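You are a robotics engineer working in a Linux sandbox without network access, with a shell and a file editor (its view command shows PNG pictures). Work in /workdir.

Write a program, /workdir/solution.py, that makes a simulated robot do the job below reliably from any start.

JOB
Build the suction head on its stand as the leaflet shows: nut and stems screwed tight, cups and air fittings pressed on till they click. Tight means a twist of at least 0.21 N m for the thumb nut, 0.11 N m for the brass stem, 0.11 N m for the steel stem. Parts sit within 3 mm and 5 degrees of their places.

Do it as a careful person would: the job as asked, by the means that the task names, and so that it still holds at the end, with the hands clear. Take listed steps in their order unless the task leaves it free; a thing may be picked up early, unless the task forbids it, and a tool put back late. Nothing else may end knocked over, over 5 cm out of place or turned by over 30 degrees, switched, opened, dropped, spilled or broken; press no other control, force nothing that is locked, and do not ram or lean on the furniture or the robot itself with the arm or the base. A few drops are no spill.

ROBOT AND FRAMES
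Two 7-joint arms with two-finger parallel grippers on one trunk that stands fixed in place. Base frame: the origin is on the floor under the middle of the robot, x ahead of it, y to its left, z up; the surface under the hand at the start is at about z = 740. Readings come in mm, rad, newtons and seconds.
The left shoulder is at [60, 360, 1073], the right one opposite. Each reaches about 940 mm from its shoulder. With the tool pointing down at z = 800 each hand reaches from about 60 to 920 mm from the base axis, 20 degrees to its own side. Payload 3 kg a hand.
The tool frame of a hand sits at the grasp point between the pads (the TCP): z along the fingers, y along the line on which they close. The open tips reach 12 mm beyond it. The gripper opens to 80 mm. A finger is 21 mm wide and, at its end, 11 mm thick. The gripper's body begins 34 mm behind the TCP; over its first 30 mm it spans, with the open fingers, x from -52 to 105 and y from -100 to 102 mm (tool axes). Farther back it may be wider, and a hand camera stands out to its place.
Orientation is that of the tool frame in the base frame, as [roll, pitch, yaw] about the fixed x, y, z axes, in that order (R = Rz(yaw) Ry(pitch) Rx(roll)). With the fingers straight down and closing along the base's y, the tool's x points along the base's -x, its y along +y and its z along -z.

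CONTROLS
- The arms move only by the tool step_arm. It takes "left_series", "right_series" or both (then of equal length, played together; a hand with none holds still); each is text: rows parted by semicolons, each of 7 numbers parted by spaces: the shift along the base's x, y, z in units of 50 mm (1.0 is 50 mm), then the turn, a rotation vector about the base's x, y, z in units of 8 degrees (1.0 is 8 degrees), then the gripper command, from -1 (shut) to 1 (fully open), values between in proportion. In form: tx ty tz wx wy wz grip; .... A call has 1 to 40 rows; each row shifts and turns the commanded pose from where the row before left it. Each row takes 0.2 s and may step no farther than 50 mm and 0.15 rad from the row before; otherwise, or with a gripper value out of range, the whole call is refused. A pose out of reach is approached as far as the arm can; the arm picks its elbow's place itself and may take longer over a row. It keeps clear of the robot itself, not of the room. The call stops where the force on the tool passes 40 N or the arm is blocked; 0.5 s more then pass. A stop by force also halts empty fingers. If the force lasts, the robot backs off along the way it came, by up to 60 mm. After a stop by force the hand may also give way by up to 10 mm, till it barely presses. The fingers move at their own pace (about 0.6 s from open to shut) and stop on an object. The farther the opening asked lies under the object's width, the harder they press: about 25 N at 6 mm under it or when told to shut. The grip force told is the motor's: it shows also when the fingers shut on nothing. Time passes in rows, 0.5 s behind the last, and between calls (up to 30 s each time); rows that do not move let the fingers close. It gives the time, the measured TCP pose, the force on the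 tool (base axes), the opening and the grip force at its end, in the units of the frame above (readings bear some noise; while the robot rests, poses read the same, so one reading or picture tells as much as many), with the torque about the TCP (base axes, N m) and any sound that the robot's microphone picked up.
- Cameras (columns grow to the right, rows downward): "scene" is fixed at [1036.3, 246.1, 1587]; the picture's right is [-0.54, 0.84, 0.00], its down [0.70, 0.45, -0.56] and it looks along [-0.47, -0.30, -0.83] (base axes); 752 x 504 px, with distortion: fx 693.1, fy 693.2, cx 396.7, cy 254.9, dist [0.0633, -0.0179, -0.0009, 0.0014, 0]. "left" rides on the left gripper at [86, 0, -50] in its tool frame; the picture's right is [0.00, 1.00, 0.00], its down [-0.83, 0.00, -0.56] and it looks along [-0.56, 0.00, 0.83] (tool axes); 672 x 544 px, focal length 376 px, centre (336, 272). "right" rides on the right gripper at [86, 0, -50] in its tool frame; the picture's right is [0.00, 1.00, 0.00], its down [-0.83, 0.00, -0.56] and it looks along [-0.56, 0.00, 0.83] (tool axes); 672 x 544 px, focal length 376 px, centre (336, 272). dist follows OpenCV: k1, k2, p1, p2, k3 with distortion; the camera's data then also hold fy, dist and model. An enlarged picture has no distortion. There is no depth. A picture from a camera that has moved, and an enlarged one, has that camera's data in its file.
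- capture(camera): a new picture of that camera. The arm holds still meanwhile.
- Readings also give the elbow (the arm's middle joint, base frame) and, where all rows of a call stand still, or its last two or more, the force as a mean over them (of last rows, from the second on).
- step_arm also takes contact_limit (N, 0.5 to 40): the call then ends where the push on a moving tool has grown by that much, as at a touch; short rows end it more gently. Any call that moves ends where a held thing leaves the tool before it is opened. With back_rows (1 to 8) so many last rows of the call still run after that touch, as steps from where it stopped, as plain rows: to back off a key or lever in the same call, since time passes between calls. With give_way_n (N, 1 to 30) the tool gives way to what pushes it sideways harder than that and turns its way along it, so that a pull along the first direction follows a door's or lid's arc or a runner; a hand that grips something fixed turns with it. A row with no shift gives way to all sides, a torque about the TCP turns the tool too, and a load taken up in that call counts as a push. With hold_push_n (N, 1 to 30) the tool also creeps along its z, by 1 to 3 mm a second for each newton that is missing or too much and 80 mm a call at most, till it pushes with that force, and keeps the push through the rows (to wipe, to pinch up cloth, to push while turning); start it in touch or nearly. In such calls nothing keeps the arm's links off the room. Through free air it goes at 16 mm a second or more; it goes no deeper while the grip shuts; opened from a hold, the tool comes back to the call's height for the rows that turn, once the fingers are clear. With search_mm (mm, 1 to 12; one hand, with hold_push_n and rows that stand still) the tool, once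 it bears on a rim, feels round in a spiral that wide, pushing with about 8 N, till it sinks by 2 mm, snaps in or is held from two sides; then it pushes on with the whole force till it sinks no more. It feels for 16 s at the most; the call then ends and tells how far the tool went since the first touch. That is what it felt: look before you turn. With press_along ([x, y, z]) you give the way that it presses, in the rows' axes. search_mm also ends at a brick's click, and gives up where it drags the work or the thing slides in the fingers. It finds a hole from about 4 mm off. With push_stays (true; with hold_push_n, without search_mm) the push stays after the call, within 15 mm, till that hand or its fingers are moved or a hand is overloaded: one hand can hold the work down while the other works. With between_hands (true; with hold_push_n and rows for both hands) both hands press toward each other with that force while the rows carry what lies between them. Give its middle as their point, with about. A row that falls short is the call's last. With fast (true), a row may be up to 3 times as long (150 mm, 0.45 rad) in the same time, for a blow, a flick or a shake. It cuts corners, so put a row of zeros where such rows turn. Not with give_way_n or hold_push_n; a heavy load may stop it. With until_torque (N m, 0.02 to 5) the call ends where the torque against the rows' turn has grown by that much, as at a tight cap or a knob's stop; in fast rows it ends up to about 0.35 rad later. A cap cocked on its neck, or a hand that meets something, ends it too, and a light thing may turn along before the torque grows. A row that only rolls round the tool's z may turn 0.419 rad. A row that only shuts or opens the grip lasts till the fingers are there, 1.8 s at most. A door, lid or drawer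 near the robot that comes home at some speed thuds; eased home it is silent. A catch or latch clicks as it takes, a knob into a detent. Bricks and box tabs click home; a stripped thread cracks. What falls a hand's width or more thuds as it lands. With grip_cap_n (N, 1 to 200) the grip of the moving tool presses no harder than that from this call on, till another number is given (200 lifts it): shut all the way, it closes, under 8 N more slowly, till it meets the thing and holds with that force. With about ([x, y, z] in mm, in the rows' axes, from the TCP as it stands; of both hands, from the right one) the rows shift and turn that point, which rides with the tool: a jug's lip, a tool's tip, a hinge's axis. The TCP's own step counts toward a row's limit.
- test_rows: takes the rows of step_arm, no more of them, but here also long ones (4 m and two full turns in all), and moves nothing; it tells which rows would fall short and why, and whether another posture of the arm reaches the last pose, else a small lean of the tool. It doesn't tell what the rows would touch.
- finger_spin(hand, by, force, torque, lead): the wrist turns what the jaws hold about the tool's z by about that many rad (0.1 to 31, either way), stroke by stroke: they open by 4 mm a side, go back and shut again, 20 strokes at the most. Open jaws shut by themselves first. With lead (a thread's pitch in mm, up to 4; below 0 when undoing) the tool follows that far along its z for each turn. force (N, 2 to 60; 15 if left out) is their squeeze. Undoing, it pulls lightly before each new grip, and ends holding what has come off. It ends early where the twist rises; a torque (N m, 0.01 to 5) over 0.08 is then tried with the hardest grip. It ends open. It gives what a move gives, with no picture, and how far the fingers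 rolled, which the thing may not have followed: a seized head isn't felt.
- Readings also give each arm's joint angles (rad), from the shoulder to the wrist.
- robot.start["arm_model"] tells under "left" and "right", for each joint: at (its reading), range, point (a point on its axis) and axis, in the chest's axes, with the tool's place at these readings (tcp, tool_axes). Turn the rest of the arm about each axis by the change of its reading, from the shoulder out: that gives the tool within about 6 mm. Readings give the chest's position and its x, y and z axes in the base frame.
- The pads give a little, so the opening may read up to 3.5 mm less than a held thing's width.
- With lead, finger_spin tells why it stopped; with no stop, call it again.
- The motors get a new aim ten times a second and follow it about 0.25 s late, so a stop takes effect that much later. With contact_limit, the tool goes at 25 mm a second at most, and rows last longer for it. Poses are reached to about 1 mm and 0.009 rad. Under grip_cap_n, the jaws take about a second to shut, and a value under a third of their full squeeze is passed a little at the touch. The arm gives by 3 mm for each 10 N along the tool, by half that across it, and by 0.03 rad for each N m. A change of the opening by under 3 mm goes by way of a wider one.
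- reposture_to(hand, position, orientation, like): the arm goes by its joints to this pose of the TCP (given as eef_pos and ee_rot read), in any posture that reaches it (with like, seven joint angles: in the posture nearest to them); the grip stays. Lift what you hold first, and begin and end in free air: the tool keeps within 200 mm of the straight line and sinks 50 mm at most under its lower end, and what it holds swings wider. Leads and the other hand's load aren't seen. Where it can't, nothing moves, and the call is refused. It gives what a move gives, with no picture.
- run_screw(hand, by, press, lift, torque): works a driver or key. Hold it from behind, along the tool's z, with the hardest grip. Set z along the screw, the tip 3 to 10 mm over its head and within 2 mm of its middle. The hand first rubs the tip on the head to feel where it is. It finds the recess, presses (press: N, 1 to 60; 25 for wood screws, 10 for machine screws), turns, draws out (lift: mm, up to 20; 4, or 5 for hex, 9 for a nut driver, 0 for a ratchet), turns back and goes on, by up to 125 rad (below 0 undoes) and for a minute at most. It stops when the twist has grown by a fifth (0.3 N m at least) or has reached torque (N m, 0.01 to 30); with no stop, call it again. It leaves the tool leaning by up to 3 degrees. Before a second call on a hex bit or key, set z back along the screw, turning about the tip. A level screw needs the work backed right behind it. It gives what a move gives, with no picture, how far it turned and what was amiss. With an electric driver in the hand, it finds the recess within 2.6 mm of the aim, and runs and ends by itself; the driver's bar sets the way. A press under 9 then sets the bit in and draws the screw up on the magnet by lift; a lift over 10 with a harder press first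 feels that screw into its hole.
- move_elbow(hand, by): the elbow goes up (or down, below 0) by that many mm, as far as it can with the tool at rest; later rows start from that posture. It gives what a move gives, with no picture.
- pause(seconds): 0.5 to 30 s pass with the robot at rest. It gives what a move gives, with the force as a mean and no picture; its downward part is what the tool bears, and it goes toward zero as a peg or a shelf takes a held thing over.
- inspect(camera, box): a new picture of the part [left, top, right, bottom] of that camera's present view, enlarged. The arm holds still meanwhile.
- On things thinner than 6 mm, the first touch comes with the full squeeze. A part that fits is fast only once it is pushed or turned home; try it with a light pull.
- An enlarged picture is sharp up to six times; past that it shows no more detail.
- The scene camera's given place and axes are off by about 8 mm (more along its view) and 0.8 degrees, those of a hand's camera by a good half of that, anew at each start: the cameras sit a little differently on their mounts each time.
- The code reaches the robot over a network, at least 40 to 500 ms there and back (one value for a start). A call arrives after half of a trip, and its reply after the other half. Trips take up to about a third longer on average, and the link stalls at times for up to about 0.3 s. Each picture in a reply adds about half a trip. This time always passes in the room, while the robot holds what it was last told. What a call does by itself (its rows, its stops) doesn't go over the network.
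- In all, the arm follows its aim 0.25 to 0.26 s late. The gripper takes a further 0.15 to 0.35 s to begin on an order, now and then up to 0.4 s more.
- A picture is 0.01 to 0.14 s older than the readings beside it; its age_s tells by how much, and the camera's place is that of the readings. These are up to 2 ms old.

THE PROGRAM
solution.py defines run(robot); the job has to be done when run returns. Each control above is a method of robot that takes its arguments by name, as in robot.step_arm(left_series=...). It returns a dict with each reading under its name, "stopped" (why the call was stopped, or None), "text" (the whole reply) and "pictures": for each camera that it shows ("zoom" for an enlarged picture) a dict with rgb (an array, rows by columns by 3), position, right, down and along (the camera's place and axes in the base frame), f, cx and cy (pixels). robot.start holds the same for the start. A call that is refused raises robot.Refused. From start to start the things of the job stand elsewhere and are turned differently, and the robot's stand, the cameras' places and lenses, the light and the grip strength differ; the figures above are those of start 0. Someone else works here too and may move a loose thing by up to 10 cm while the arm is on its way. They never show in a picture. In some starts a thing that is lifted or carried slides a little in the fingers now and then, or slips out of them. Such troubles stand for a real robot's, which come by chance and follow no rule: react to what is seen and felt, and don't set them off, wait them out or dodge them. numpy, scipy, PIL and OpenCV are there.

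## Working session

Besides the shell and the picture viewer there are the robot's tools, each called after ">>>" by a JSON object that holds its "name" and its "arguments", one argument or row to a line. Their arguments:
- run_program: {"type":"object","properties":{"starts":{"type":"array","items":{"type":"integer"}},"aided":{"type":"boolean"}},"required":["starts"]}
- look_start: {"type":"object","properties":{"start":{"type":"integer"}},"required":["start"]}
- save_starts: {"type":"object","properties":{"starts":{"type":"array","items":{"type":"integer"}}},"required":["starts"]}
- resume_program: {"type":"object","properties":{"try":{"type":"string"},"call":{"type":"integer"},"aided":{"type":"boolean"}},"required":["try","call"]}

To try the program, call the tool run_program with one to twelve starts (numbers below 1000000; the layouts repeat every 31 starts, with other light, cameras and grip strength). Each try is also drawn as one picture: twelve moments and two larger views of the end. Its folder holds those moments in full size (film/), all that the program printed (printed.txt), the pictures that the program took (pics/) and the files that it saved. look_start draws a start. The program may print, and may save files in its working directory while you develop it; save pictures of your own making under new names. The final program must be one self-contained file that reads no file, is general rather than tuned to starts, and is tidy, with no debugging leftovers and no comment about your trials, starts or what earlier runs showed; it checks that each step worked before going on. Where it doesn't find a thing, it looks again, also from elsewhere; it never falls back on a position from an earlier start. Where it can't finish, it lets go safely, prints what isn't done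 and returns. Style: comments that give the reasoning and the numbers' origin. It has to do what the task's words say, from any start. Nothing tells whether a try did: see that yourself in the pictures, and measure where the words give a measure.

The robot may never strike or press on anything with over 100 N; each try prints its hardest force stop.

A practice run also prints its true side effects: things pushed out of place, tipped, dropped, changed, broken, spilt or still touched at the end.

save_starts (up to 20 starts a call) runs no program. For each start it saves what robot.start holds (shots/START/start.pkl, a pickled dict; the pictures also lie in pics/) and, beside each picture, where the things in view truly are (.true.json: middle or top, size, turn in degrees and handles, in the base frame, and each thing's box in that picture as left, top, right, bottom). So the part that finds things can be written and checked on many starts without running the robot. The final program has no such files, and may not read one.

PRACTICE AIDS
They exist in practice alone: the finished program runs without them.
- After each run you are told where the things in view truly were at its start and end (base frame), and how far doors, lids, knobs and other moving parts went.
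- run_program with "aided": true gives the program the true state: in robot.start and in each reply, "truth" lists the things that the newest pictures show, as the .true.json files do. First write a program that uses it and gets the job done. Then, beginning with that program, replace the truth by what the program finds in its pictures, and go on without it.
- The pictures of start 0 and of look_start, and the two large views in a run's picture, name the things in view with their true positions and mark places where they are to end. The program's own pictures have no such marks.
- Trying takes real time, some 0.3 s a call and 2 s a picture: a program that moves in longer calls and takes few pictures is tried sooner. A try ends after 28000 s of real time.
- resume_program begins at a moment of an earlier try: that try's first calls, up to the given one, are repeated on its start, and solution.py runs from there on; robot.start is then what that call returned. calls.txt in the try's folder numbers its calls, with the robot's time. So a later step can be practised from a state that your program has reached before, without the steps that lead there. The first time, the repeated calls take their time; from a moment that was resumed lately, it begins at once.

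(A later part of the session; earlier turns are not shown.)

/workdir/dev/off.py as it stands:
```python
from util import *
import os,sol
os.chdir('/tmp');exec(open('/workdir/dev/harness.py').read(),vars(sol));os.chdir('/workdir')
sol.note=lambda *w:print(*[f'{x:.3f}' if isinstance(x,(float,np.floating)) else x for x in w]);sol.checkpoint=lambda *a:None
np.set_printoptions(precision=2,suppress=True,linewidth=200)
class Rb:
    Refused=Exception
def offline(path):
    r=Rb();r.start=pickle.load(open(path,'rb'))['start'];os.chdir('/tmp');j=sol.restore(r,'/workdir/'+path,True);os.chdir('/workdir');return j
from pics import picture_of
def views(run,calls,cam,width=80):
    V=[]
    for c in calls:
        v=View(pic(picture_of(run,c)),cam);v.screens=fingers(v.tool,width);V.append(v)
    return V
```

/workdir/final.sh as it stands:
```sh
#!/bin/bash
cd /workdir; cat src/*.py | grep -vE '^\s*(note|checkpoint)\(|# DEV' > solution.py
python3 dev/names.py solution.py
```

```bash
cd /workdir && ./final.sh; python3 -c "import solution; print('ok')"; grep -nE "note\(|checkpoint|DEV" solution.py; awk 'BEGIN{n=0} /^$/{n++; if(n==3) print NR; next} {n=0}' solution.py; wc solution.py; sed -n 60,113p src/20_shapes.py; grep -nE "note\(|checkpoint|DEV" src/*.py | wc -l
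```

```text
ok
  2644  17654 140979 solution.py
WASHER = Shape([one_colour("steel", [(0, 0), (15.9, 0), (15.9, 7.7), (0, 7.7)])],
               both_faces(7.7, [(4.6, 0, 0)]), spacing=3)
NUT = Shape([one_colour("red", [(0, 0), (10, 0), (10, 7), (14.6, 7), (14.6, 19), (0, 19)])],
            both_faces(19, [(4.2, 0, 0)]), spacing=3)
BRASS_STEM = stem_shape("brass", 5.8, 10.8, 3.9)
STEEL_STEM = stem_shape("steel", 3.8, 8.8, 2.9)
BLACK_CUP = cup_shape("black", 8.0, 14.3, 9.3, 16.9, 4.0)
ORANGE_CUP = cup_shape("orange", 7.0, 10.0, 6.5, 11.9, 5.5)
FITTING = Shape([Lathe([(0, 0, "brass"), (3.9, 0, "brass"), (3.9, 8, "black"), (6.8, 8, "black"),
                        (6.8, 25, "black"), (4.4, 25, "any"), (4.4, 27.1, "blue"), (6.9, 27.1, "blue"),
                        (6.9, 29.1, "blue"), (0, 29.1)], smooth=(5, 6))], [(3.0, 0, 0, 29.1)], spacing=2.5)
# The leaflet's board leans back from its lower edge (the x axis) over a foot that lies on the mat.
LEAFLET = Shape([Moved(box(-210, 210, 0, 297, -3, 0, "pale"), Pose(R=turn([np.radians(63), 0, 0]))),
                 box(-210, 210, 6, 193, 0, 1, "any")], spacing=12)

# The hand in the tool frame, as seen and as felt with a pin: boxes (x0, x1, y0, y1, z0, z1) and a rim round each.
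# A finger is drawn with its pad's face at y = 0. The body bulges in two balls; the last three are its plug and camera.
FINGER_BOXES = [(-10.5, 10.5, 0, 12.5, 4, 12, 0), (-10.5, 10.5, 0, 16.5, -5.5, 4, 0),
                (-10.5, 10.5, 5, 21, -23, -5.5, 0), (-10.5, 10.5, 11, 31, -34, -23, 0)]
BODY_BOXES = [(-31.5, 31.5, -102, 102, -134, -34.3, 0), (-6, 6, 51, 51, -86, -86, 54), (0, 0, 0, 0, -215, -130, 48),
              (-52, -31, -16, 16, -80, -41.5, 0), (31, 80, -10, 10, -96, -66, 0), (76, 110, -13, 13, -81, -44, 0)]
FINGER = Shape([box(*corners[:6]) for corners in FINGER_BOXES], spacing=8)
LENS = Pose([86, 0, -50], [[0, -0.8266, -0.5628], [1, 0, 0], [0, -0.5628, 0.8266]])


def fingers(tool, width):
    return [Thing(FINGER, tool @ upright([0, side * width / 2, 0], np.pi * (side < 0))) for side in (1, -1)]


class Hand:
    """The hand's room at one opening. It is the same on both sides of its xz plane, so one side stands for both."""

    def __init__(self, width):
        boxes = np.array(BODY_BOXES + FINGER_BOXES, np.float32)
        spans, self.rims = boxes[:, :6].reshape(-1, 3, 2), boxes[:, 6]
        spans[len(BODY_BOXES):, 1] += width / 2
        self.centres, self.halves = spans.mean(2), (spans[..., 1] - spans[..., 0]) / 2

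    def gap(self, tool, points, most):
        """From the nearest of the points, told up to the given distance."""
        local = tool.into(points).astype(np.float32)
        local[:, 1] = np.abs(local[:, 1])
        local = local[(local[:, 2] < 12 + most) & (local[:, 1] < 105 + most) & (np.abs(local[:, 0] - 29) < 82 + most)]
        x, y, z = (np.abs(local[:, k] - self.centres[:, k, None]) - self.halves[:, k, None] for k in range(3))
        outside = np.sqrt(np.maximum(x, 0) ** 2 + np.maximum(y, 0) ** 2 + np.maximum(z, 0) ** 2)
        inside = np.minimum(np.maximum(np.maximum(x, y), z), 0)
        return float((outside + inside - self.rims[:, None]).min(initial=most))

    def lowest(self, tool, fingers_only=False):
        up = tool.R[2] * [1, -np.sign(tool.R[2, 1]), 1]
        heights = self.centres @ up - self.halves @ np.abs(up) - self.rims
        return tool.p[2] + float(heights[len(BODY_BOXES) * fingers_only:].min())


39
```

```bash
cd /workdir && cat src/80_job.py
```

```text
# ---------------------------------------------------------------------------
# The job: what to do next, and what to do when a step has failed.
# ---------------------------------------------------------------------------

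class Job:
    SETBACKS = 12  # for each part
    STEPS = 40

    def __init__(self, robot):
        self.bench = Bench(robot)
        self.hands = Hands(self.bench)

    def in_the_way(self, part):
        """A loose part that has to go first: it lies on this one or at its seat, or could not be reached afterward."""
        bench = self.bench
        seated = Thing(part.shape, bench.seat(part))
        zone = footprint([seated], 6)
        for other in bench.loose():
            if other is part:
                continue
            on_it = other.gap(part.cloud) < 2.5 and other.middle[2] > part.cloud[:, 2].min() + 4
            if on_it or zone[Chart.cells(other.cloud)].any():
                return other
            now, then = (Planner(bench, other, bench.fixed() + more) for more in ([], [seated]))
            if not (other.stuck or then.can_hold(moving_grips(other), other.pose, 1.5)) \
                    and now.can_hold(moving_grips(other), other.pose, 1.5):
                return other
        return None

    def hindrances(self, part, grips, goals):
        """The loose parts for which alone there is no plan, the nearest to the hand first."""
        plan = Planner(self.bench, part, self.bench.fixed()).plan(grips, goals) if self.bench.loose() != [part] else None
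        if plan is None:
            return []
        hands = [(plan.grip.tool(pose, stance.spin).shifted(shift), stance.opening)
                 for pose, stance in ((part.skewed(plan.skew), plan.take), (plan.goal, plan.leave))
                 for shift in [0 * UP] + shifts_along(stance.way)]
        gaps = []
        for other in self.bench.loose():
            space = Space(self.bench, plan.arm, [other])
            gap = min(Hand(opening).gap(tool, other.cloud, 5) for tool, opening in hands)
            if other is not part and (gap < 2 or not space.reaches(hands[0][0])):
                gaps.append((gap, other))
        return [other for _, other in sorted(gaps, key=lambda pair: pair[0])]

    def next_places(self, part, waiting):
        """Where a part may go next, as lists of goals, the best list first. A part is stood up where it can,
        and if its turn has come, then at a place from which it can be mounted. Else it is laid on its side."""
        bench, places = self.bench, functools.partial(self.bench.places, part, waiting=waiting)
        planner, seat, due = Planner(bench, part), [(0.0, bench.seat(part))], part is bench.next_part()
        if part.pose.tilt < 2.2 or not len(part.topples):
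            if due:
                yield planner.leading_on(places(), mounting_grips(part), seat)
            yield places()
        if part.pose.tilt > 0.5 and part.leeway > 0.25:
            yield from (places(share * part.leeway) for share in (0.5, 1))
        if part.pose.tilt > 0.5 and len(part.topples):
            onward = (mounting_grips(part), seat) if due and part.shape is FITTING else (moving_grips(part), places())
            yield planner.leading_on(places(part.topples[0]), *onward)
            # The hand can turn it by little more than a right angle; let go a bit short, it drops on its side.
            for short in (0.0, 0.3, 0.55):
                yield places(part.topples[0] + short) if part.pose.tilt > 2.2 or not short else []

    def set_aside(self, part, waiting=()):
        """Puts a part on a free place in easy reach."""
        bench = self.bench
        if part.pose.tilt > 0.01 and not part.examined:
            return bench.examine(part)
        planner = Planner(bench, part)
        for goals in self.next_places(part, waiting):
            plan = planner.plan(moving_grips(part), goals)
            note("aside", part.name, len(goals), plan and (plan.arm.name, round(plan.cost, 2), plan.grip.local.axis, plan.grip.local.p, plan.goal.p, round(plan.goal.tilt, 2), plan.skew, plan.take[2:]))
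            if plan:
                return self.hands.take(part, plan) and self.hands.put_down(part, plan)
            for other in self.hindrances(part, moving_grips(part), goals):
                # One that waits for this part may itself be what hinders it; then it makes room first, if it can.
                if other not in waiting or waiting.count(other) < 2 and Planner(bench, other).can_hold(moving_grips(other), other.pose):
                    return self.set_aside(other, (*waiting, part))
        shove = None if bench.at_seat(part) else planner.shove()
        note("shove", part.name, shove and (shove[0].name, shove[1].p, shove[1].axis, shove[2]))
        if shove:
            return self.hands.shove(part, *shove)
        others = [other for other in bench.near(part) if other in bench.loose() and other not in waiting]
        if others:
            return self.set_aside(min(others, key=lambda other: other.gap(part.cloud)), (*waiting, part))
        part.forget()
        part.stuck = True
        bench.blocked.clear()
        raise Setback(f"there is no way to grip the {part.name}")

    def advance(self, part):
        """One step toward having the part in its place."""
        bench = self.bench
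        for other in bench.parts:
            if other.pose is None and other.last_place is not None and not (other is part and part.lifted):
                bench.look_after(other)
            # Were it something else, the part itself might be in the way unseen.
            if other in bench.loose() and other.uncertain and len(other.misses) < 2:
                return bench.examine(other)
        if part.pose is None:
            # A part that hasn't shown yet may be hidden by one that lies across it.
            cover = [other for other in bench.loose() if other.pose.tilt > 0.01 and not (other.lifted or other.stuck)]
            return self.set_aside(cover[0]) if cover and not part.lifted else bench.seek(part)
        if (part.twist or part.clicks) and bench.at_seat(part):
            return self.finish(part)
        other = self.in_the_way(part)
        # A lying part is stood up first, but for a fitting: so near the mat, the tipped hand has hardly room for that.
        if other or part.pose.tilt > 0.01 and not (part.shape is FITTING and part.pose.lying and part.examined):
            return self.set_aside(other, (part,)) if other else self.set_aside(part)
        goals = [(0.0, bench.seat(part))]
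        plan = Planner(bench, part).plan(mounting_grips(part), goals)
        note("plan", part.name, plan and (plan.arm.name, round(plan.cost, 2), plan.grip.local.axis, plan.grip.along, plan.grip.local.p, plan.take[2:], plan.leave[2:]))
        if plan is None:
            others = self.hindrances(part, mounting_grips(part), goals)
            self.set_aside(others[0], (part,)) if others else self.set_aside(part)
        elif self.hands.take(part, plan):
            self.hands.mount(part, plan)

    def finish(self, part):
        """A part that is on its thread or in its hole already may be fast there; pulling it would lift the whole head."""
        seat = self.bench.seat(part)
        part.clicked &= part.pose.p[2] < seat.p[2] + 2.5
        if part.clicked:
            part.pose, part.done = seat, True
            return
        plan = Planner(self.bench, part).plan_from(seat, mounting_grips(part), [(0.0, seat)])
        if plan is None:
            raise Setback(f"there is no way to grip the {part.name} at its seat")
        if self.hands.grasp(part, plan):
            self.hands.fasten(part, plan, plan.arm.pose.raised(seat.p[2] - part.pose.p[2]))

    def recover(self):
        """Gets the hand out and empty."""
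        bench, arm = self.bench, self.bench.working
        if arm.load and arm.hover is not None and self.hands.has_caught(arm):
            part = arm.load
            self.hands.let_go(arm, arm.plan.leave.opening)
            part.pose = bench.seat(part)
            part.forget()
        self.hands.withdraw(arm)
        if arm.load:
            self.hands.put_down(arm.load, self.way_back(arm))

    def way_back(self, arm):
        """The plan for a load that has to be set down again: on a free place, or else where it was.
        Where the hand has no room to make up for a slide, it stands as if there had been none."""
        bench, part, (grip, take, goal) = self.bench, arm.load, (arm.plan.grip, arm.plan.take, arm.plan.goal)
        places = bench.places(part, round(goal.tilt, 2))
        for hold in (arm.hold, arm.taken):
            leave = Planner(bench, part).leave(arm, grip.as_held(hold, take.spin), take.spin, places)
            note("way back", hold is arm.taken, leave and (leave[0], leave[1].p))
            if leave:
                break
        arm.hold = hold
        return Plan(arm, grip, take, *(leave or (take, arm.origin)))

    def persist(self, step, done, aim):
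        """Repeats a step till it is done, recovering from each setback."""
        setbacks, trouble = 0, None
        for _ in range(self.STEPS):
            try:
                if trouble:
                    self.recover()
                if isinstance(trouble, Obstructed) and setbacks > 1:
                    self.bench.look_all_over()
                trouble = None
                if done():
                    return
                checkpoint(self, "step " + aim)
                step()
            except Setback as setback:
                note("SETBACK", setback)
                print(f"Setback: {setback}.")
                setbacks, trouble = setbacks + setback.weight, setback
                if setbacks >= self.SETBACKS:
                    raise
        raise Setback(f"there are too many steps to {aim}")

    def centre(self):
        """The play of the pins lets the head's tip swing by about as much as is allowed, so it is left in the middle."""
        bench, cup = self.bench, self.bench.parts[8]
        planner, across = Planner(bench, cup), (0.0, np.pi)
        for grip, arm in itertools.product(mounting_grips(cup), sorted(bench.arms, key=bench.toll)):
            stance = planner.best_stance(arm, grip, cup.pose, across)
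            if stance and any(self.hands.centre(Plan(arm, grip, stance, stance, cup.pose), beyond) for beyond in (0, 0.6, 0.6, 0)):
                return
            if stance:
                break
        print(f"The head stays {np.degrees(bench.swing):.1f} degrees off the stand's line.")

    def inspect(self):
        """A last look from three sides at the cups and fittings. Any that doesn't sit right counts as not done."""
        bench = self.bench
        views = bench.views_of(bench.stand.pose.out([105, 0, 100]), 250, 200)
        for pair in (bench.parts[7:9], bench.parts[9:]) if views else ():
            poses = [bench.find_at_seat(part, views) for part in pair]
            for part, pose, twin in zip(pair, poses, poses[::-1]):
                if pose is None or length(pose.p - part.pose.p) > 3:
                    part.forget()
                elif twin and pose.p[2] > twin.p[2] + 1 and not part.doubted:
                    # Short of its click a part stands 1.5 mm higher; the pictures tell that to about 0.3 mm.
                    part.done, part.clicked, part.doubted = False, False, True

    def mount_all(self):
        for part in self.bench.parts:
            if not part.done:
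                self.persist(lambda: self.advance(part), lambda: part.done, f"mount the {part.name}")
                print(f"The {part.name} " + ("is tight." if part.twist else "has clicked." if part.clicks else "is in place."))

    def build(self):
        """The last look may undo some parts, so there is more than one round."""
        bench, asides = self.bench, itertools.cycle((0, 100, -40))
        self.persist(lambda: bench.first_look(next(asides)), lambda: bench.arms[0].camera.known, "find the stand")
        for _ in range(3):
            self.mount_all()
            checkpoint(self, "end")
            try:
                self.centre()
            except Setback:
                self.recover()
            self.inspect()
            if bench.next_part() is None:
                return

    def stand_back(self):
        """Whatever has happened, the hands end empty and clear."""
        homeward = [functools.partial(self.bench.go_home, arm) for arm in self.bench.arms]
        for step in [self.recover] * 3 + [functools.partial(self.hands.release, self.bench.working)] + homeward:
            try:
                step()
            except Exception as trouble:
                print(f"While standing back: {trouble}.")


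def run(robot):
    job = Job(robot)
    try:
        job.build()
    except Exception as trouble:  # also what wasn't foreseen must not leave a hand among the things
        note("CRASH", __import__("traceback").format_exc()) if not isinstance(trouble, Setback) else None
        print(f"Giving up: {trouble}.")
    if job.bench.stand:
        job.stand_back()
    undone = [part.name for part in job.bench.parts if not part.done]
    print("Not done: " + ", ".join(undone) if undone else "The suction head is built.")
```

```bash
cd /workdir && cat src/70_hands.py
```

```text
# ---------------------------------------------------------------------------
# Taking, carrying and fitting the parts.
# ---------------------------------------------------------------------------

DOWN = [0, 0, -1]


class Hands:
    """The single moves of the job, each checked by sight and by feel."""

    def __init__(self, bench):
        self.bench = bench

    # Seeing.

    def sight(self, arm, part):
        """Finds a part again, close to where it is thought to be, from where the hand is. Tells how far off that was."""
        views, others = [arm.view(part.middle, 2.2 * part.shape.radius + 20)], self.bench.near(part)
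        if part.shape is ARM:
            views.append(arm.view(part.pose.p, 90))
        turning = 0.1 * bool(part.period or part.pose.tilt > 0.01)
        thing = Thing(part.shape, best_match(part.shape, [part.pose], square(6, 1.5), views, 2, others, True)[1])
        share = fit(thing, views, [3, 3, 0, 0, 0, turning], others=others)
        score = likeness(thing, NO_SHIFT, views, 1, others, True)[0]
        note("sight", part.name, thing.pose.p - part.pose.p, wrap(thing.pose.yaw - part.pose.yaw), share, score)
        # A sheen can take the colour from a part; then its edges have to fit all the better.
        if score < (0.3 if share > 0.8 else 0.6) * part.sure or share < 0.5:
            part.miss()
            raise Setback(f"the {part.name} isn't where it should be")
        off, part.pose = length(thing.middle - part.middle), thing.pose
        return off

    def check_hold(self, arm):
        """Measures how far the part has slid down between the fingers. One picture tells no depth,
        so the part is kept on the plumb line on which it was taken."""
        part = arm.load
        if part.shape is ARM:
            return self.check_long_hold(arm)
        if unit((arm.pose @ LENS).p - part.middle)[2] > 0.95:
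            return None  # from straight above, a slide doesn't show
        view = arm.view(part.middle - 8 * UP, min(110, 2.2 * part.shape.radius + 35))
        pose, slides, found = view.tool @ arm.hold, np.arange(-1.5, 48, 1.5), []
        scores = likeness(Thing(part.shape, pose), -slides[:, None] * UP, [view], 2, past_fingers=True)
        for slide in {0.0, slides[scores.argmax()]}:
            thing = Thing(part.shape, pose.raised(-slide))
            share = fit(thing, [view], [0.03, 0.03, 1.5, 0, 0, 0.03 * bool(part.period)])
            score = likeness(thing, NO_SHIFT, [view], 1, past_fingers=True)[0]
            note("hold", part.name, slide, thing.pose.p - pose.p, wrap(thing.pose.yaw - pose.yaw), share, score, arm.width)
            found.append((share * score * (0.8 if slide else 1), share, thing.pose))
        _, share, pose = max(found, key=lambda match: match[0])
        # A part that has slid has mostly tipped as well, and then its edges fit less well.
        if share > 0.45 or length(pose.p - part.pose.p) > 4:
            arm.hold = view.tool.inverse() @ pose
        if share < 0.3 or length(arm.hold.p - arm.taken.p) > 4:
            raise Setback(f"the {part.name} has slid in the fingers")

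    def check_long_hold(self, arm):
        """The tool arm is large enough for one picture to tell its whole pose. As it tapers, the pads
        meet it at two points only: it may pivot about them, or be squeezed out toward its hub."""
        view, best = arm.view(), (0.0, None)
        pose = view.tool @ arm.hold
        for slide, pivot in itertools.product((0, -5), (0, 0.08, -0.08, 0.16, -0.16)):
            thing = Thing(ARM, pose.turned(pose.R[:, 1] * pivot, view.tool.p + 8 * view.tool.axis).shifted(pose.R[:, 0] * slide))
            share = fit(thing, [view], [4, 1, 3, 0.01, 0.08, 0.02], (4, 3, 2, 1.2, 0.8, 0.5, 0.4), axes=pose.R)
            best = max(best, (share, thing.pose), key=lambda match: match[0])
            if share > 0.8:
                break
        note("hold arm", pose.into(best[1].p), turn_of(pose.R.T @ best[1].R) * 1000, best[0], slide, pivot, arm.width)
        if best[0] > 0.55:
            arm.hold = view.tool.inverse() @ best[1]
            arm.load.pose = arm.pose @ arm.hold
        slid = arm.hold.into([0, 0, 8]) - arm.taken.into([0, 0, 8])
        if best[0] < 0.55 or abs(slid[0]) > 9 or slid[2] > 5.5 or angle_between(arm.hold.axis, arm.taken.axis) > 0.2:
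            raise Setback("the tool arm has slid in the fingers")

    def measure_stud(self, arm, hover):
        """The tool arm in the hand hides the stud, so the hand steps to either side. Measured with
        the same camera as the tool arm, the stud shares its errors. Gives how far it is off."""
        bench, flange, views = self.bench, self.bench.parts[0], []
        for side in (-1, 1):
            if bench.go_if_free(arm, hover.shifted(hover.R[:, 1] * 48 * side)):
                views.append(arm.view(flange.pose.out(UP * 40), 80))
                views[-1].screens.append(Thing(ARM, arm.load.pose))
        thing = Thing(FLANGE, flange.pose)
        share = fit(thing, views, [2, 2, 2 * (len(views) > 1), 0, 0, 0.015], (3, 2, 1.2, 0.8, 0.5, 0.4), bench.near(flange))
        note("stud", flange.pose.into(thing.pose.p), wrap(thing.pose.yaw - flange.pose.yaw), share)
        return (thing.pose.p - flange.pose.p) * (share > 0.45)

    def measure_head(self, arm, spot):
        """Finds the flange on the stand; or the tool arm once it is on, and with it how far the head has swung.
        Gives how far it stands off the stand's middle."""
        bench, swings = self.bench, self.bench.parts[2].done
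        guide = bench.parts[2 * swings]
        views, others = [arm.view(spot, 85), arm.view()], bench.near(guide) + [arm.load] * bool(arm.load)
        poses = [bench.seat(guide).turned(UP * (swing - bench.swing)) for swing in np.arange(-5 * swings, 5 * swings + 1) / 100]
        # Where little of it shows, its colour may mislead; so its edges are also sought from where it was before.
        guesses = best_match(guide.shape, poses, square(1.5, 1.5), views, 1.5, others, True)[1], bench.seat(guide)
        share, thing = max(((fit(thing, views, [1, 1, 0, 0, 0, 0.015 * swings], others=others), thing)
                            for thing in (Thing(guide.shape, guess) for guess in guesses)), key=lambda match: match[0])
        off = thing.pose.p - bench.seat(guide).p
        note("head", off, bench.swing, wrap(thing.pose.yaw - bench.stand.pose.yaw), share)
        if share < 0.45 or length(off) > 2.5:
            return np.zeros(3)
        bench.swung(wrap(thing.pose.yaw - bench.stand.pose.yaw))
        return off

    # Going in among things, and out again.

    def approach(self, arm, tool, way, height):
        """From free air along a stance's way, to so high over the tool's pose. False if the hand met something."""
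        arm.hover, above = tool.p + way, tool.raised(way[2])
        return arm.follow(line(arm.pose, above, 8) + line(above, tool.raised(height), 10), contact_limit=6)

    def withdraw(self, arm):
        """Back the way it came: up, and then out."""
        if arm.hover is not None:
            above = arm.pose.raised(max(0.0, arm.hover[2] - arm.pose.p[2]))
            if not arm.follow(line(arm.pose, above, 12) + line(above, Pose(arm.hover, above.R), 12), contact_limit=15):
                raise Setback(f"the {arm.name} hand is caught")
            arm.hover = None

    def grasp(self, part, plan):
        """False if the part turns out to stand a little elsewhere, so that the plan has to be made anew."""
        arm, bench, (_, spin, opening, way) = plan.arm, self.bench, plan.take
        tool = plan.grip.tool(part.skewed(plan.skew), spin)
        bench.send(arm, tool, way, opening)
        # Should the part not show from here, the next plan comes from another side.
        bench.blocked.append(tool)
        off = self.sight(arm, part)
        bench.blocked.pop()
        if off > 2.5:
            return False
        pose = part.skewed(plan.skew)
        tool = plan.grip.tool(pose, spin)
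        if self.approach(arm, tool, way, 5):
            # On a thin part every millimetre of pad counts, so the fingertips feel for what it lies on.
            arm.lower(tool, -1.2 * plan.grip.thin, 2, contact_limit=3)
        if arm.pose.p[2] > tool.p[2] + 2.5:
            bench.blocked.append(tool)
            part.forget()
            raise Obstructed(f"the hand met something beside the {part.name}")
        # A part that doesn't stand may be caught on a slope, and the full squeeze would then shoot it away.
        for squeeze, most in ((5, 12), (200, 2.5))[part.pose.tilt < 0.01:]:
            arm.grip(0, squeeze)
            if arm.stopped:
                # A fingertip has caught on what the part lies on, and that has halted the fingers.
                arm.move(arm.pose.raised(1))
                arm.grip(0, squeeze)
            note("width", arm.width, plan.grip.width, arm.pose.p - tool.p, squeeze)
            # The pads give by up to 3.5 mm (task sheet).
            if not -4 < arm.width - plan.grip.width < most:
                part.forget()
                arm.grip(opening)
                raise Setback(f"the fingers didn't close on the {part.name} as they should")
        # Closing, the pads bring it to their middle and square to them.
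        hold, pads = arm.pose.inverse() @ pose, plan.grip.tool(Pose(), spin)
        centre = hold.out(pads.p)
        hold = hold.turned(turn_of(swing(hold.R @ pads.R[:, 1], [0, 1, 0])), centre).shifted(-centre * [0, 1, 0])
        arm.load, arm.hold, arm.taken, arm.plan, arm.origin = part, hold, hold, plan, pose
        arm.handled, part.examined = part, False
        return True

    def take(self, part, plan):
        if not self.grasp(part, plan):
            return False
        part.lifted, part.clicked, part.doubted, part.stuck = True, False, False, False
        self.withdraw(plan.arm)
        self.check_hold(plan.arm)
        return True

    def leaving(self, plan, goal):
        """The tool's pose that puts the part, as it is held now, at the goal."""
        return plan.turned(goal) @ plan.arm.hold.inverse()

    def let_go(self, arm, opening):
        arm.load = None
        arm.grip(opening)

    def put_down(self, part, plan):
        """Down till it touches the mat: that holds also if it hangs lower than was thought."""
        arm, tool = plan.arm, self.leaving(plan, plan.goal)
        self.bench.go_over(arm, tool, plan.leave.way)
        if self.approach(arm, tool, plan.leave.way, 5):
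            arm.move(tool.raised(-4), 1.5, contact_limit=3)
        note("put down", part.name, arm.pose.p - tool.p, arm.force, bool(arm.stopped))
        self.let_go(arm, plan.leave.opening)
        part.pose = plan.turned(plan.goal).shifted((arm.pose.p - tool.p) * [1, 1, 0])
        self.withdraw(arm)
        if plan.goal.tilt > 0.01 or part.period and arm.origin.tilt > 0.01:
            # On its side it settles and may roll, and where one that lay has its holes isn't sure: it is looked for anew.
            part.forget()
        else:
            self.sight(arm, part)

    def release(self, arm):
        """The last resort for a load that gets to no free place: straight down till it touches."""
        if arm.load:
            arm.hover = arm.pose.p
            arm.move(arm.pose.raised(-4 - Space(self.bench, arm).lowest(arm.pose)), 5, contact_limit=3)
            self.let_go(arm, arm.width + 14)
            self.withdraw(arm)

    def shove(self, part, arm, tool, push, goal):
        self.bench.send(arm, tool, UP * HOVER, 0.0)
        if self.approach(arm, tool, UP * HOVER, 0):
            arm.move(tool.shifted(push), 4, contact_limit=8)
            note("shoved", arm.pose.p - tool.p, push, arm.force, arm.stopped)
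            arm.move(arm.pose.shifted(-4 * unit(push)))
            arm.hover, part.pose = arm.pose.p + UP * HOVER, goal
        self.bench.blocked.append(tool)
        part.forget()
        self.withdraw(arm)

    # Fitting a part.

    def line_up(self, part, plan):
        """Brings the part over its seat, measures both once more, and gives the seat as this camera sees it."""
        arm, bench, off = plan.arm, self.bench, np.zeros(3)
        bench.go_over(arm, self.leaving(plan, bench.seat(part)), plan.leave.way)
        if part.shape is ARM:
            off = self.measure_stud(arm, arm.pose)
            bench.go_over(arm, self.leaving(plan, bench.seat(part)), plan.leave.way)
        elif part.shape is not FLANGE:
            off = self.measure_head(arm, bench.seat(part).p + UP * part.entry)
        self.check_hold(arm)
        return bench.seat(part).shifted(off)

    def find_stud(self, part, plan, seat):
        """The least push on its hub makes the tool arm pivot in the fingers, so the stud can't be felt for.
        The hub is dipped onto it by 4.5 mm, and a picture tells whether it has stayed behind."""
        arm = plan.arm
        for _ in range(3):
            hub = arm.hold.p
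            arm.lower(self.leaving(plan, seat), part.entry - 4.5, 2, contact_limit=5)
            note("dip", seat.into(part.pose.p), arm.scatter, bool(arm.stopped))
            self.check_hold(arm)
            if length(arm.hold.p - hub) < 1.2:
                return
            arm.move(self.leaving(plan, seat).raised(part.entry + 4), 4, contact_limit=6)
        raise Setback("the tool arm misses the stud")

    def enter(self, arm, part, tool):
        """Lowers the part till it bears. Where that is on a rim or a pin, it is felt round for the way in."""
        def left():
            return 0.0 if part.clicked else arm.pose.p[2] - tool.p[2]

        arm.lower(tool, -2, 3, contact_limit=5)
        note("lower", part.name, arm.pose.p - tool.p, arm.force, bool(arm.stopped))
        for width in (3, 4, 6):
            # A stem that stands on the rim of its hole is only 2 mm short, and would fall once it is let go.
            if left() < part.driven + (0.9 if part.twist and width == 3 else 1.8) or left() > part.entry + 3.5:
                break
            if part.period and left() < part.entry - 4 or part.period and width > 3:
                # Its holes have to meet two pins: under a light push it is turned to and fro.
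                hub = part.pose.p
                arm.follow([arm.pose.turned(UP * 0.07 * np.sin(a), hub) for a in np.arange(1, 17) * np.pi / 8],
                           hold_push_n=4, press_along=DOWN, give_way_n=4)
                note("wiggle", arm.pose.p - tool.p, arm.force, arm.stopped)
            if left() > part.driven + 1.8 or part.twist:
                arm.rest(5, hold_push_n=8, search_mm=width, press_along=DOWN)
                note("search", arm.pose.p - tool.p, arm.force, arm.stopped)
        if left() > part.driven + 1.8:
            raise Obstructed(f"the {part.name} doesn't go in")

    def screw(self, arm, part, tool):
        """Spins it down, a minute at a time. The light grip for that may slip on a part that is home,
        so each time it is then tried with the hardest grip, for half as much twist again as is asked."""
        arm.load, wide = None, arm.width + 14
        for _ in range(6):
            # M8 has a pitch of 1.25 mm.
            arm.call("finger_spin", hand=arm.name, by=31, force=20, torque=1.5 * part.twist, lead=1.25)
            arm.order = arm.width
            note("spin", arm.pose.p - tool.p, arm.width, arm.text[arm.text.find("fingers rolled"):].replace("\n", " "))
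            arm.grip(wide)
            arm.unroll()
            # The strokes let the hand wander. It is put back, and never lower than where the part ends.
            start = Pose([*tool.p[:2], np.clip(arm.pose.p[2] - 1, tool.p[2], tool.p[2] + part.driven)], arm.pose.R)
            arm.move(start)
            arm.grip(0)
            if arm.width < 3:
                break
            arm.follow([arm.pose.turned(-UP * 0.04 * row) for row in range(1, 21)], until_torque=1.5 * part.twist)
            note("twist", arm.angles, arm.force, arm.width, wrap(arm.pose.yaw - start.yaw), arm.stopped)
            tight = "torque" in (arm.stopped or "")
            arm.grip(wide)
            if tight:
                return
        part.forget()
        arm.grip(wide)
        raise Setback(f"the {part.name} doesn't get tight")

    def press(self, arm, part):
        """Harder and harder till it clicks, unless it strays from its seat.
        One that has clicked before and only looked high may stay silent."""
        for push in (12, 20) if part.doubted else (12, 20, 30):
            if not part.clicked and (push == 12 or length((part.pose.p - self.bench.seat(part).p)[:2]) < 3):
                arm.rest(5, hold_push_n=push, press_along=DOWN)
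                note("press", push, part.pose.p - self.bench.seat(part).p, arm.force, arm.width, arm.stopped, part.clicked)
        if length(arm.force) > 4:
            # Under load, the hand would spring aside as it opens, and might knock the part loose again.
            arm.rest(4, hold_push_n=1, press_along=DOWN, give_way_n=2)
            note("eased", part.pose.p - self.bench.seat(part).p, arm.force, arm.stopped, part.clicked)
        part.clicked |= part.doubted
        if not part.clicked:
            raise Setback(f"the {part.name} doesn't click")

    def has_caught(self, arm):
        """Whether the load has caught at its seat, by a pull too light to lift the head (4.4 N with the nut on)."""
        part = arm.load
        off = part.pose.p - self.bench.seat(part).p
        if not (part.twist or part.clicks) or length(off[:2]) > 8 or off[2] > part.entry + 12 or part.clicked:
            return part.clicked
        arm.rest(5, hold_push_n=1, press_along=DOWN)
        if arm.move(arm.pose.raised(10), 1, contact_limit=4):
            return False
        arm.rest(5, hold_push_n=2, press_along=DOWN)
        return True

    def fasten(self, part, plan, tool):
        arm, bench = plan.arm, self.bench
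        self.enter(arm, part, tool)
        if part.twist:
            self.screw(arm, part, tool)
        elif part.clicks:
            self.press(arm, part)
        if not part.twist:
            self.let_go(arm, plan.leave.opening)
        part.pose, part.done, arm.failures = bench.seat(part), True, 0
        self.withdraw(arm)
        if part.clicks and not part.clicked:
            part.forget()
            raise Setback(f"the {part.name} has come loose again")
        if not part.clicks:
            self.measure_head(arm, part.pose.p + UP * part.entry)
            self.sight(arm, part)
            part.pose = bench.seat(part)

    def mount(self, part, plan):
        checkpoint(self, "holding " + part.name)
        arm, seat = plan.arm, self.line_up(part, plan)
        tool = self.leaving(plan, seat)
        if not self.approach(arm, tool, plan.leave.way, part.entry + 4) and length((arm.pose.p - tool.p)[:2]) > 4:
            self.bench.blocked.append(tool)
            raise Obstructed(f"the hand met something beside the {part.name}'s seat")
        if part.shape is ARM:
            self.find_stud(part, plan, seat)
        self.fasten(part, plan, self.leaving(plan, seat))

    def centre(self, plan, beyond):
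        """Shuts the fingers round the outer cup where that should be, which swings the head there.
        As the pads and the arm give a little, they may aim beyond, by a share of what is amiss."""
        arm, cup, (_, spin, opening, way) = plan.arm, self.bench.parts[8], plan.take
        self.bench.send(arm, plan.grip.tool(cup.pose, spin), way, opening)
        self.measure_head(arm, cup.pose.p - 50 * UP)
        if abs(self.bench.swing) < 0.007:
            return True
        tool = plan.grip.tool(self.bench.stand.pose @ upright([0, 0, 0], -beyond * self.bench.swing) @ cup.seat, spin)
        if self.approach(arm, tool, way, 4) and arm.lower(tool, 0, 2, contact_limit=6):
            arm.grip(0)
            note("centred", arm.pose.p - tool.p, arm.force, arm.width)
            arm.grip(opening)
        self.withdraw(arm)
        return False
```

```bash
cd /workdir && cat dev/h5.py; cat dev/lay.py; cat dev/r.sh; cat dev/chk.sh; cat dev/lg.sh; ls runs | tail -30
```

```text
# all stops of the empty hand on the way down to a grip, with where other parts' tops were in the tool frame
from off import *
import re
for r in sorted(glob.glob('/workdir/runs/0[34]*_start*')):
    if int(r.split('/')[-1][:3])<36: continue
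    log=open(r+'/log.txt').read();B={int(b.split()[0]):b for b in ('\n'+open(r+'/texts.txt').read()).split('\n#')[1:]}
    for m in re.finditer(r'\[(\d+) [^\]]*\] SETBACK the hand met something beside the ([a-z ]*)\n',log):
        n=int(m.group(1));bl=B[n];side='right' if 'right' in bl.split('\n')[0] else 'left'
        g=lambda k:eval(re.search(side+'_'+k+r': (.*)',bl).group(1))
        tool=Pose(g('eef_pos'),Rotation.from_euler('xyz',g('ee_rot')).as_matrix());w=g('gripper_width')
        st=max(k for k in (int(re.search(r'state_(\d+)',f).group(1)) for f in glob.glob(r+'/state_*.pkl')) if k<n)
        try: b=offline(r[9:]+f'/state_{st}.pkl').bench
        except Exception as e: continue
        out=[]
        for t in b.things():
            c=t.cloud;d=np.array([Hand(w).gap(tool,c[i:i+1],14) for i in np.flatnonzero(np.linalg.norm(c-tool.p,axis=1)<170)[::2]])
            if len(d) and d.min()<13: out.append((round(d.min(),1),getattr(t,'name','fix'),tool.into(c[np.flatnonzero(np.linalg.norm(c-tool.p,axis=1)<170)[::2]][d.argmin()]).round().tolist()))
        print(r[-12:],m.group(2),w,sorted(out)[:3])
# dry jobs from the saved truth
from plan2 import *
import json
from t6 import truth_of
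def first_state(run): return sorted(glob.glob(f'runs/{run}/state_*.pkl'),key=lambda f:int(f.split('_')[-1][:-4]))[0]
def stand_of(s,start):
    c=Camera();pic=start['pictures']['scene'];v=View(pic,c);c.cast=mat_colour(v.rgb)
    st=find_stand([v],740);p=st.pose
    C=[upright([x,y,740],np.pi) for x in(585,635,685,735) for y in(-50,0,50,100)]+[upright([625.4+35.35*(a+b),130.7+35.35*(b-a),740],-2.356) for a in(-2,-1,0,1,2) for b in(-1,0,1)]
    q=min(C,key=lambda q:length(q.p-p.p)+100*abs(wrap(q.yaw-p.yaw)));return q,length(q.p-p.p)
def job_true(s):
    ref=offline(first_state('024_start5')).bench
    r=Rb();r.start=pickle.load(open(f'shots/{s}/start.pkl','rb'));j=Job(r);b=j.bench
    q,off=stand_of(s,r.start);b.stand=Thing(STAND,q);b.tray=Thing(TRAY,q@TRAY_ON_BENCH);T=truth_of(s)
    cells=Chart.cells((ref.stand.pose@q.inverse()).out(Chart.GRID));b.mat=ref.mat[cells];b.bare=ref.bare[cells]
    L0=upright([788,-182,740],np.radians(-132)).inverse()@ref.leaflet.pose;t=T['leaflet'][0]
    b.leaflet=Thing(LEAFLET,upright([*t['centre'][:2],740],np.radians(t["yaw"]))@L0@Pose([0,-float(os.environ.get("M",0)),0]))
    b.arms[0].camera.known=True
    for k,p in enumerate(b.parts):
        L=T.get(p.name.replace('inner ','').replace('outer ',''),[])
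        if len(L)<=(k==10): print('missing',p.name);p.pose=p.resting(q.out([300,60,0]),0);continue
        t=L[k==10];tilt=np.radians(t['tilt']) if t['tilt']>5 else 0.
        p.pose=p.resting(np.r_[t['centre'][:2],max(740,t['foot_top_z'][0]) if not tilt or t['foot_top_z'][0]>742 else 740],np.radians(t['yaw']+(90 if tilt or k==1 else 0)),tilt)
    return j,off
if __name__=='__main__':
  for s in sys.argv[1:]:
    j,off=job_true(int(s));out=[]
    def note(*w):
        if w[0]=='aside': out.append(w[1]+('✗' if not w[3] else f'({w[3][0][0]}{w[3][1]:.0f}{" skew" if w[3][6] else ""})'))
        elif w[0]=='shove': out.append('SHOVE '+w[1]+('✗' if not w[2] else ''))
        elif w[0]=='SETBACK': out.append('SETBACK')
        elif w[0]=='plan' and w[2] and w[2][1]>3.5 and 'outer' not in w[1]: out.append(f'[{w[1]} {w[2][1]}]')
    sol.note=note
    import io,contextlib;f=io.StringIO()
    with contextlib.redirect_stdout(f): dry(j)
    import re;out=[re.sub(r"^(.*)$",r"\1",k)+("x%d"%n if n>1 else "") for k,n in ((k,len(list(g))) for k,g in itertools.groupby(out))]
    print(s,j.bench.stand.pose.p[:2].round(),round(off),', '.join(out),f.getvalue().split()[-1],'' if 'centre' in f.getvalue() else 'NOCENTRE',flush=True)
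#!/bin/bash
# r.sh script [args]: runs a dev script with a time limit
cd /workdir; OMP_NUM_THREADS=1 OPENBLAS_NUM_THREADS=1 PYTHONPATH=$PYTHONPATH:dev timeout -s INT ${T:-90} python3 -u "$@" 2>&1 | grep -v "^    \|^  File.*\(lay\|plan2\)" | tail -${N:-40} | cut -c1-${W:-200}
#!/bin/bash
# chk.sh batch: sounds and setbacks of each try
for r in /workdir/runs/$1_start*; do echo "== $(basename $r): $(grep -c . $r/calls.txt) calls; $(grep -o 'heard:.*' $r/texts.txt | sed 's/heard: //' | cut -c1-28 | tr '\n' '|')"; grep "SETBACK\|CRASH" $r/log.txt | sed -E 's/ t=[0-9]+ cpu=[0-9]+//; s/SETBACK //' | cut -c1-70 | head -${2:-8} | tr '\n' ';'; echo; done
#!/bin/bash
# lg.sh run [pattern]
grep '^\[' /workdir/runs/$1/log.txt | grep -v CHECKP | grep -E "${2:-.}" | sed -E 's/ cpu=[0-9]+//; s/ +/ /g' | sed -E "s/\(([-0-9.]+)\)/\1/g" | cut -c1-${W:-170}
044_start200
044_start213
044_start216
044_start237
044_start240
044_start246
045_start248
045_start250
045_start254
045_start255
045_start256
045_start258
045_start263
045_start265
045_start266
045_start272
045_start274
045_start276
046_start274
046_start280
046_start282
046_start284
046_start288
046_start290
046_start291
046_start299
046_start302
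046_start306
046_start308
046_start309
```

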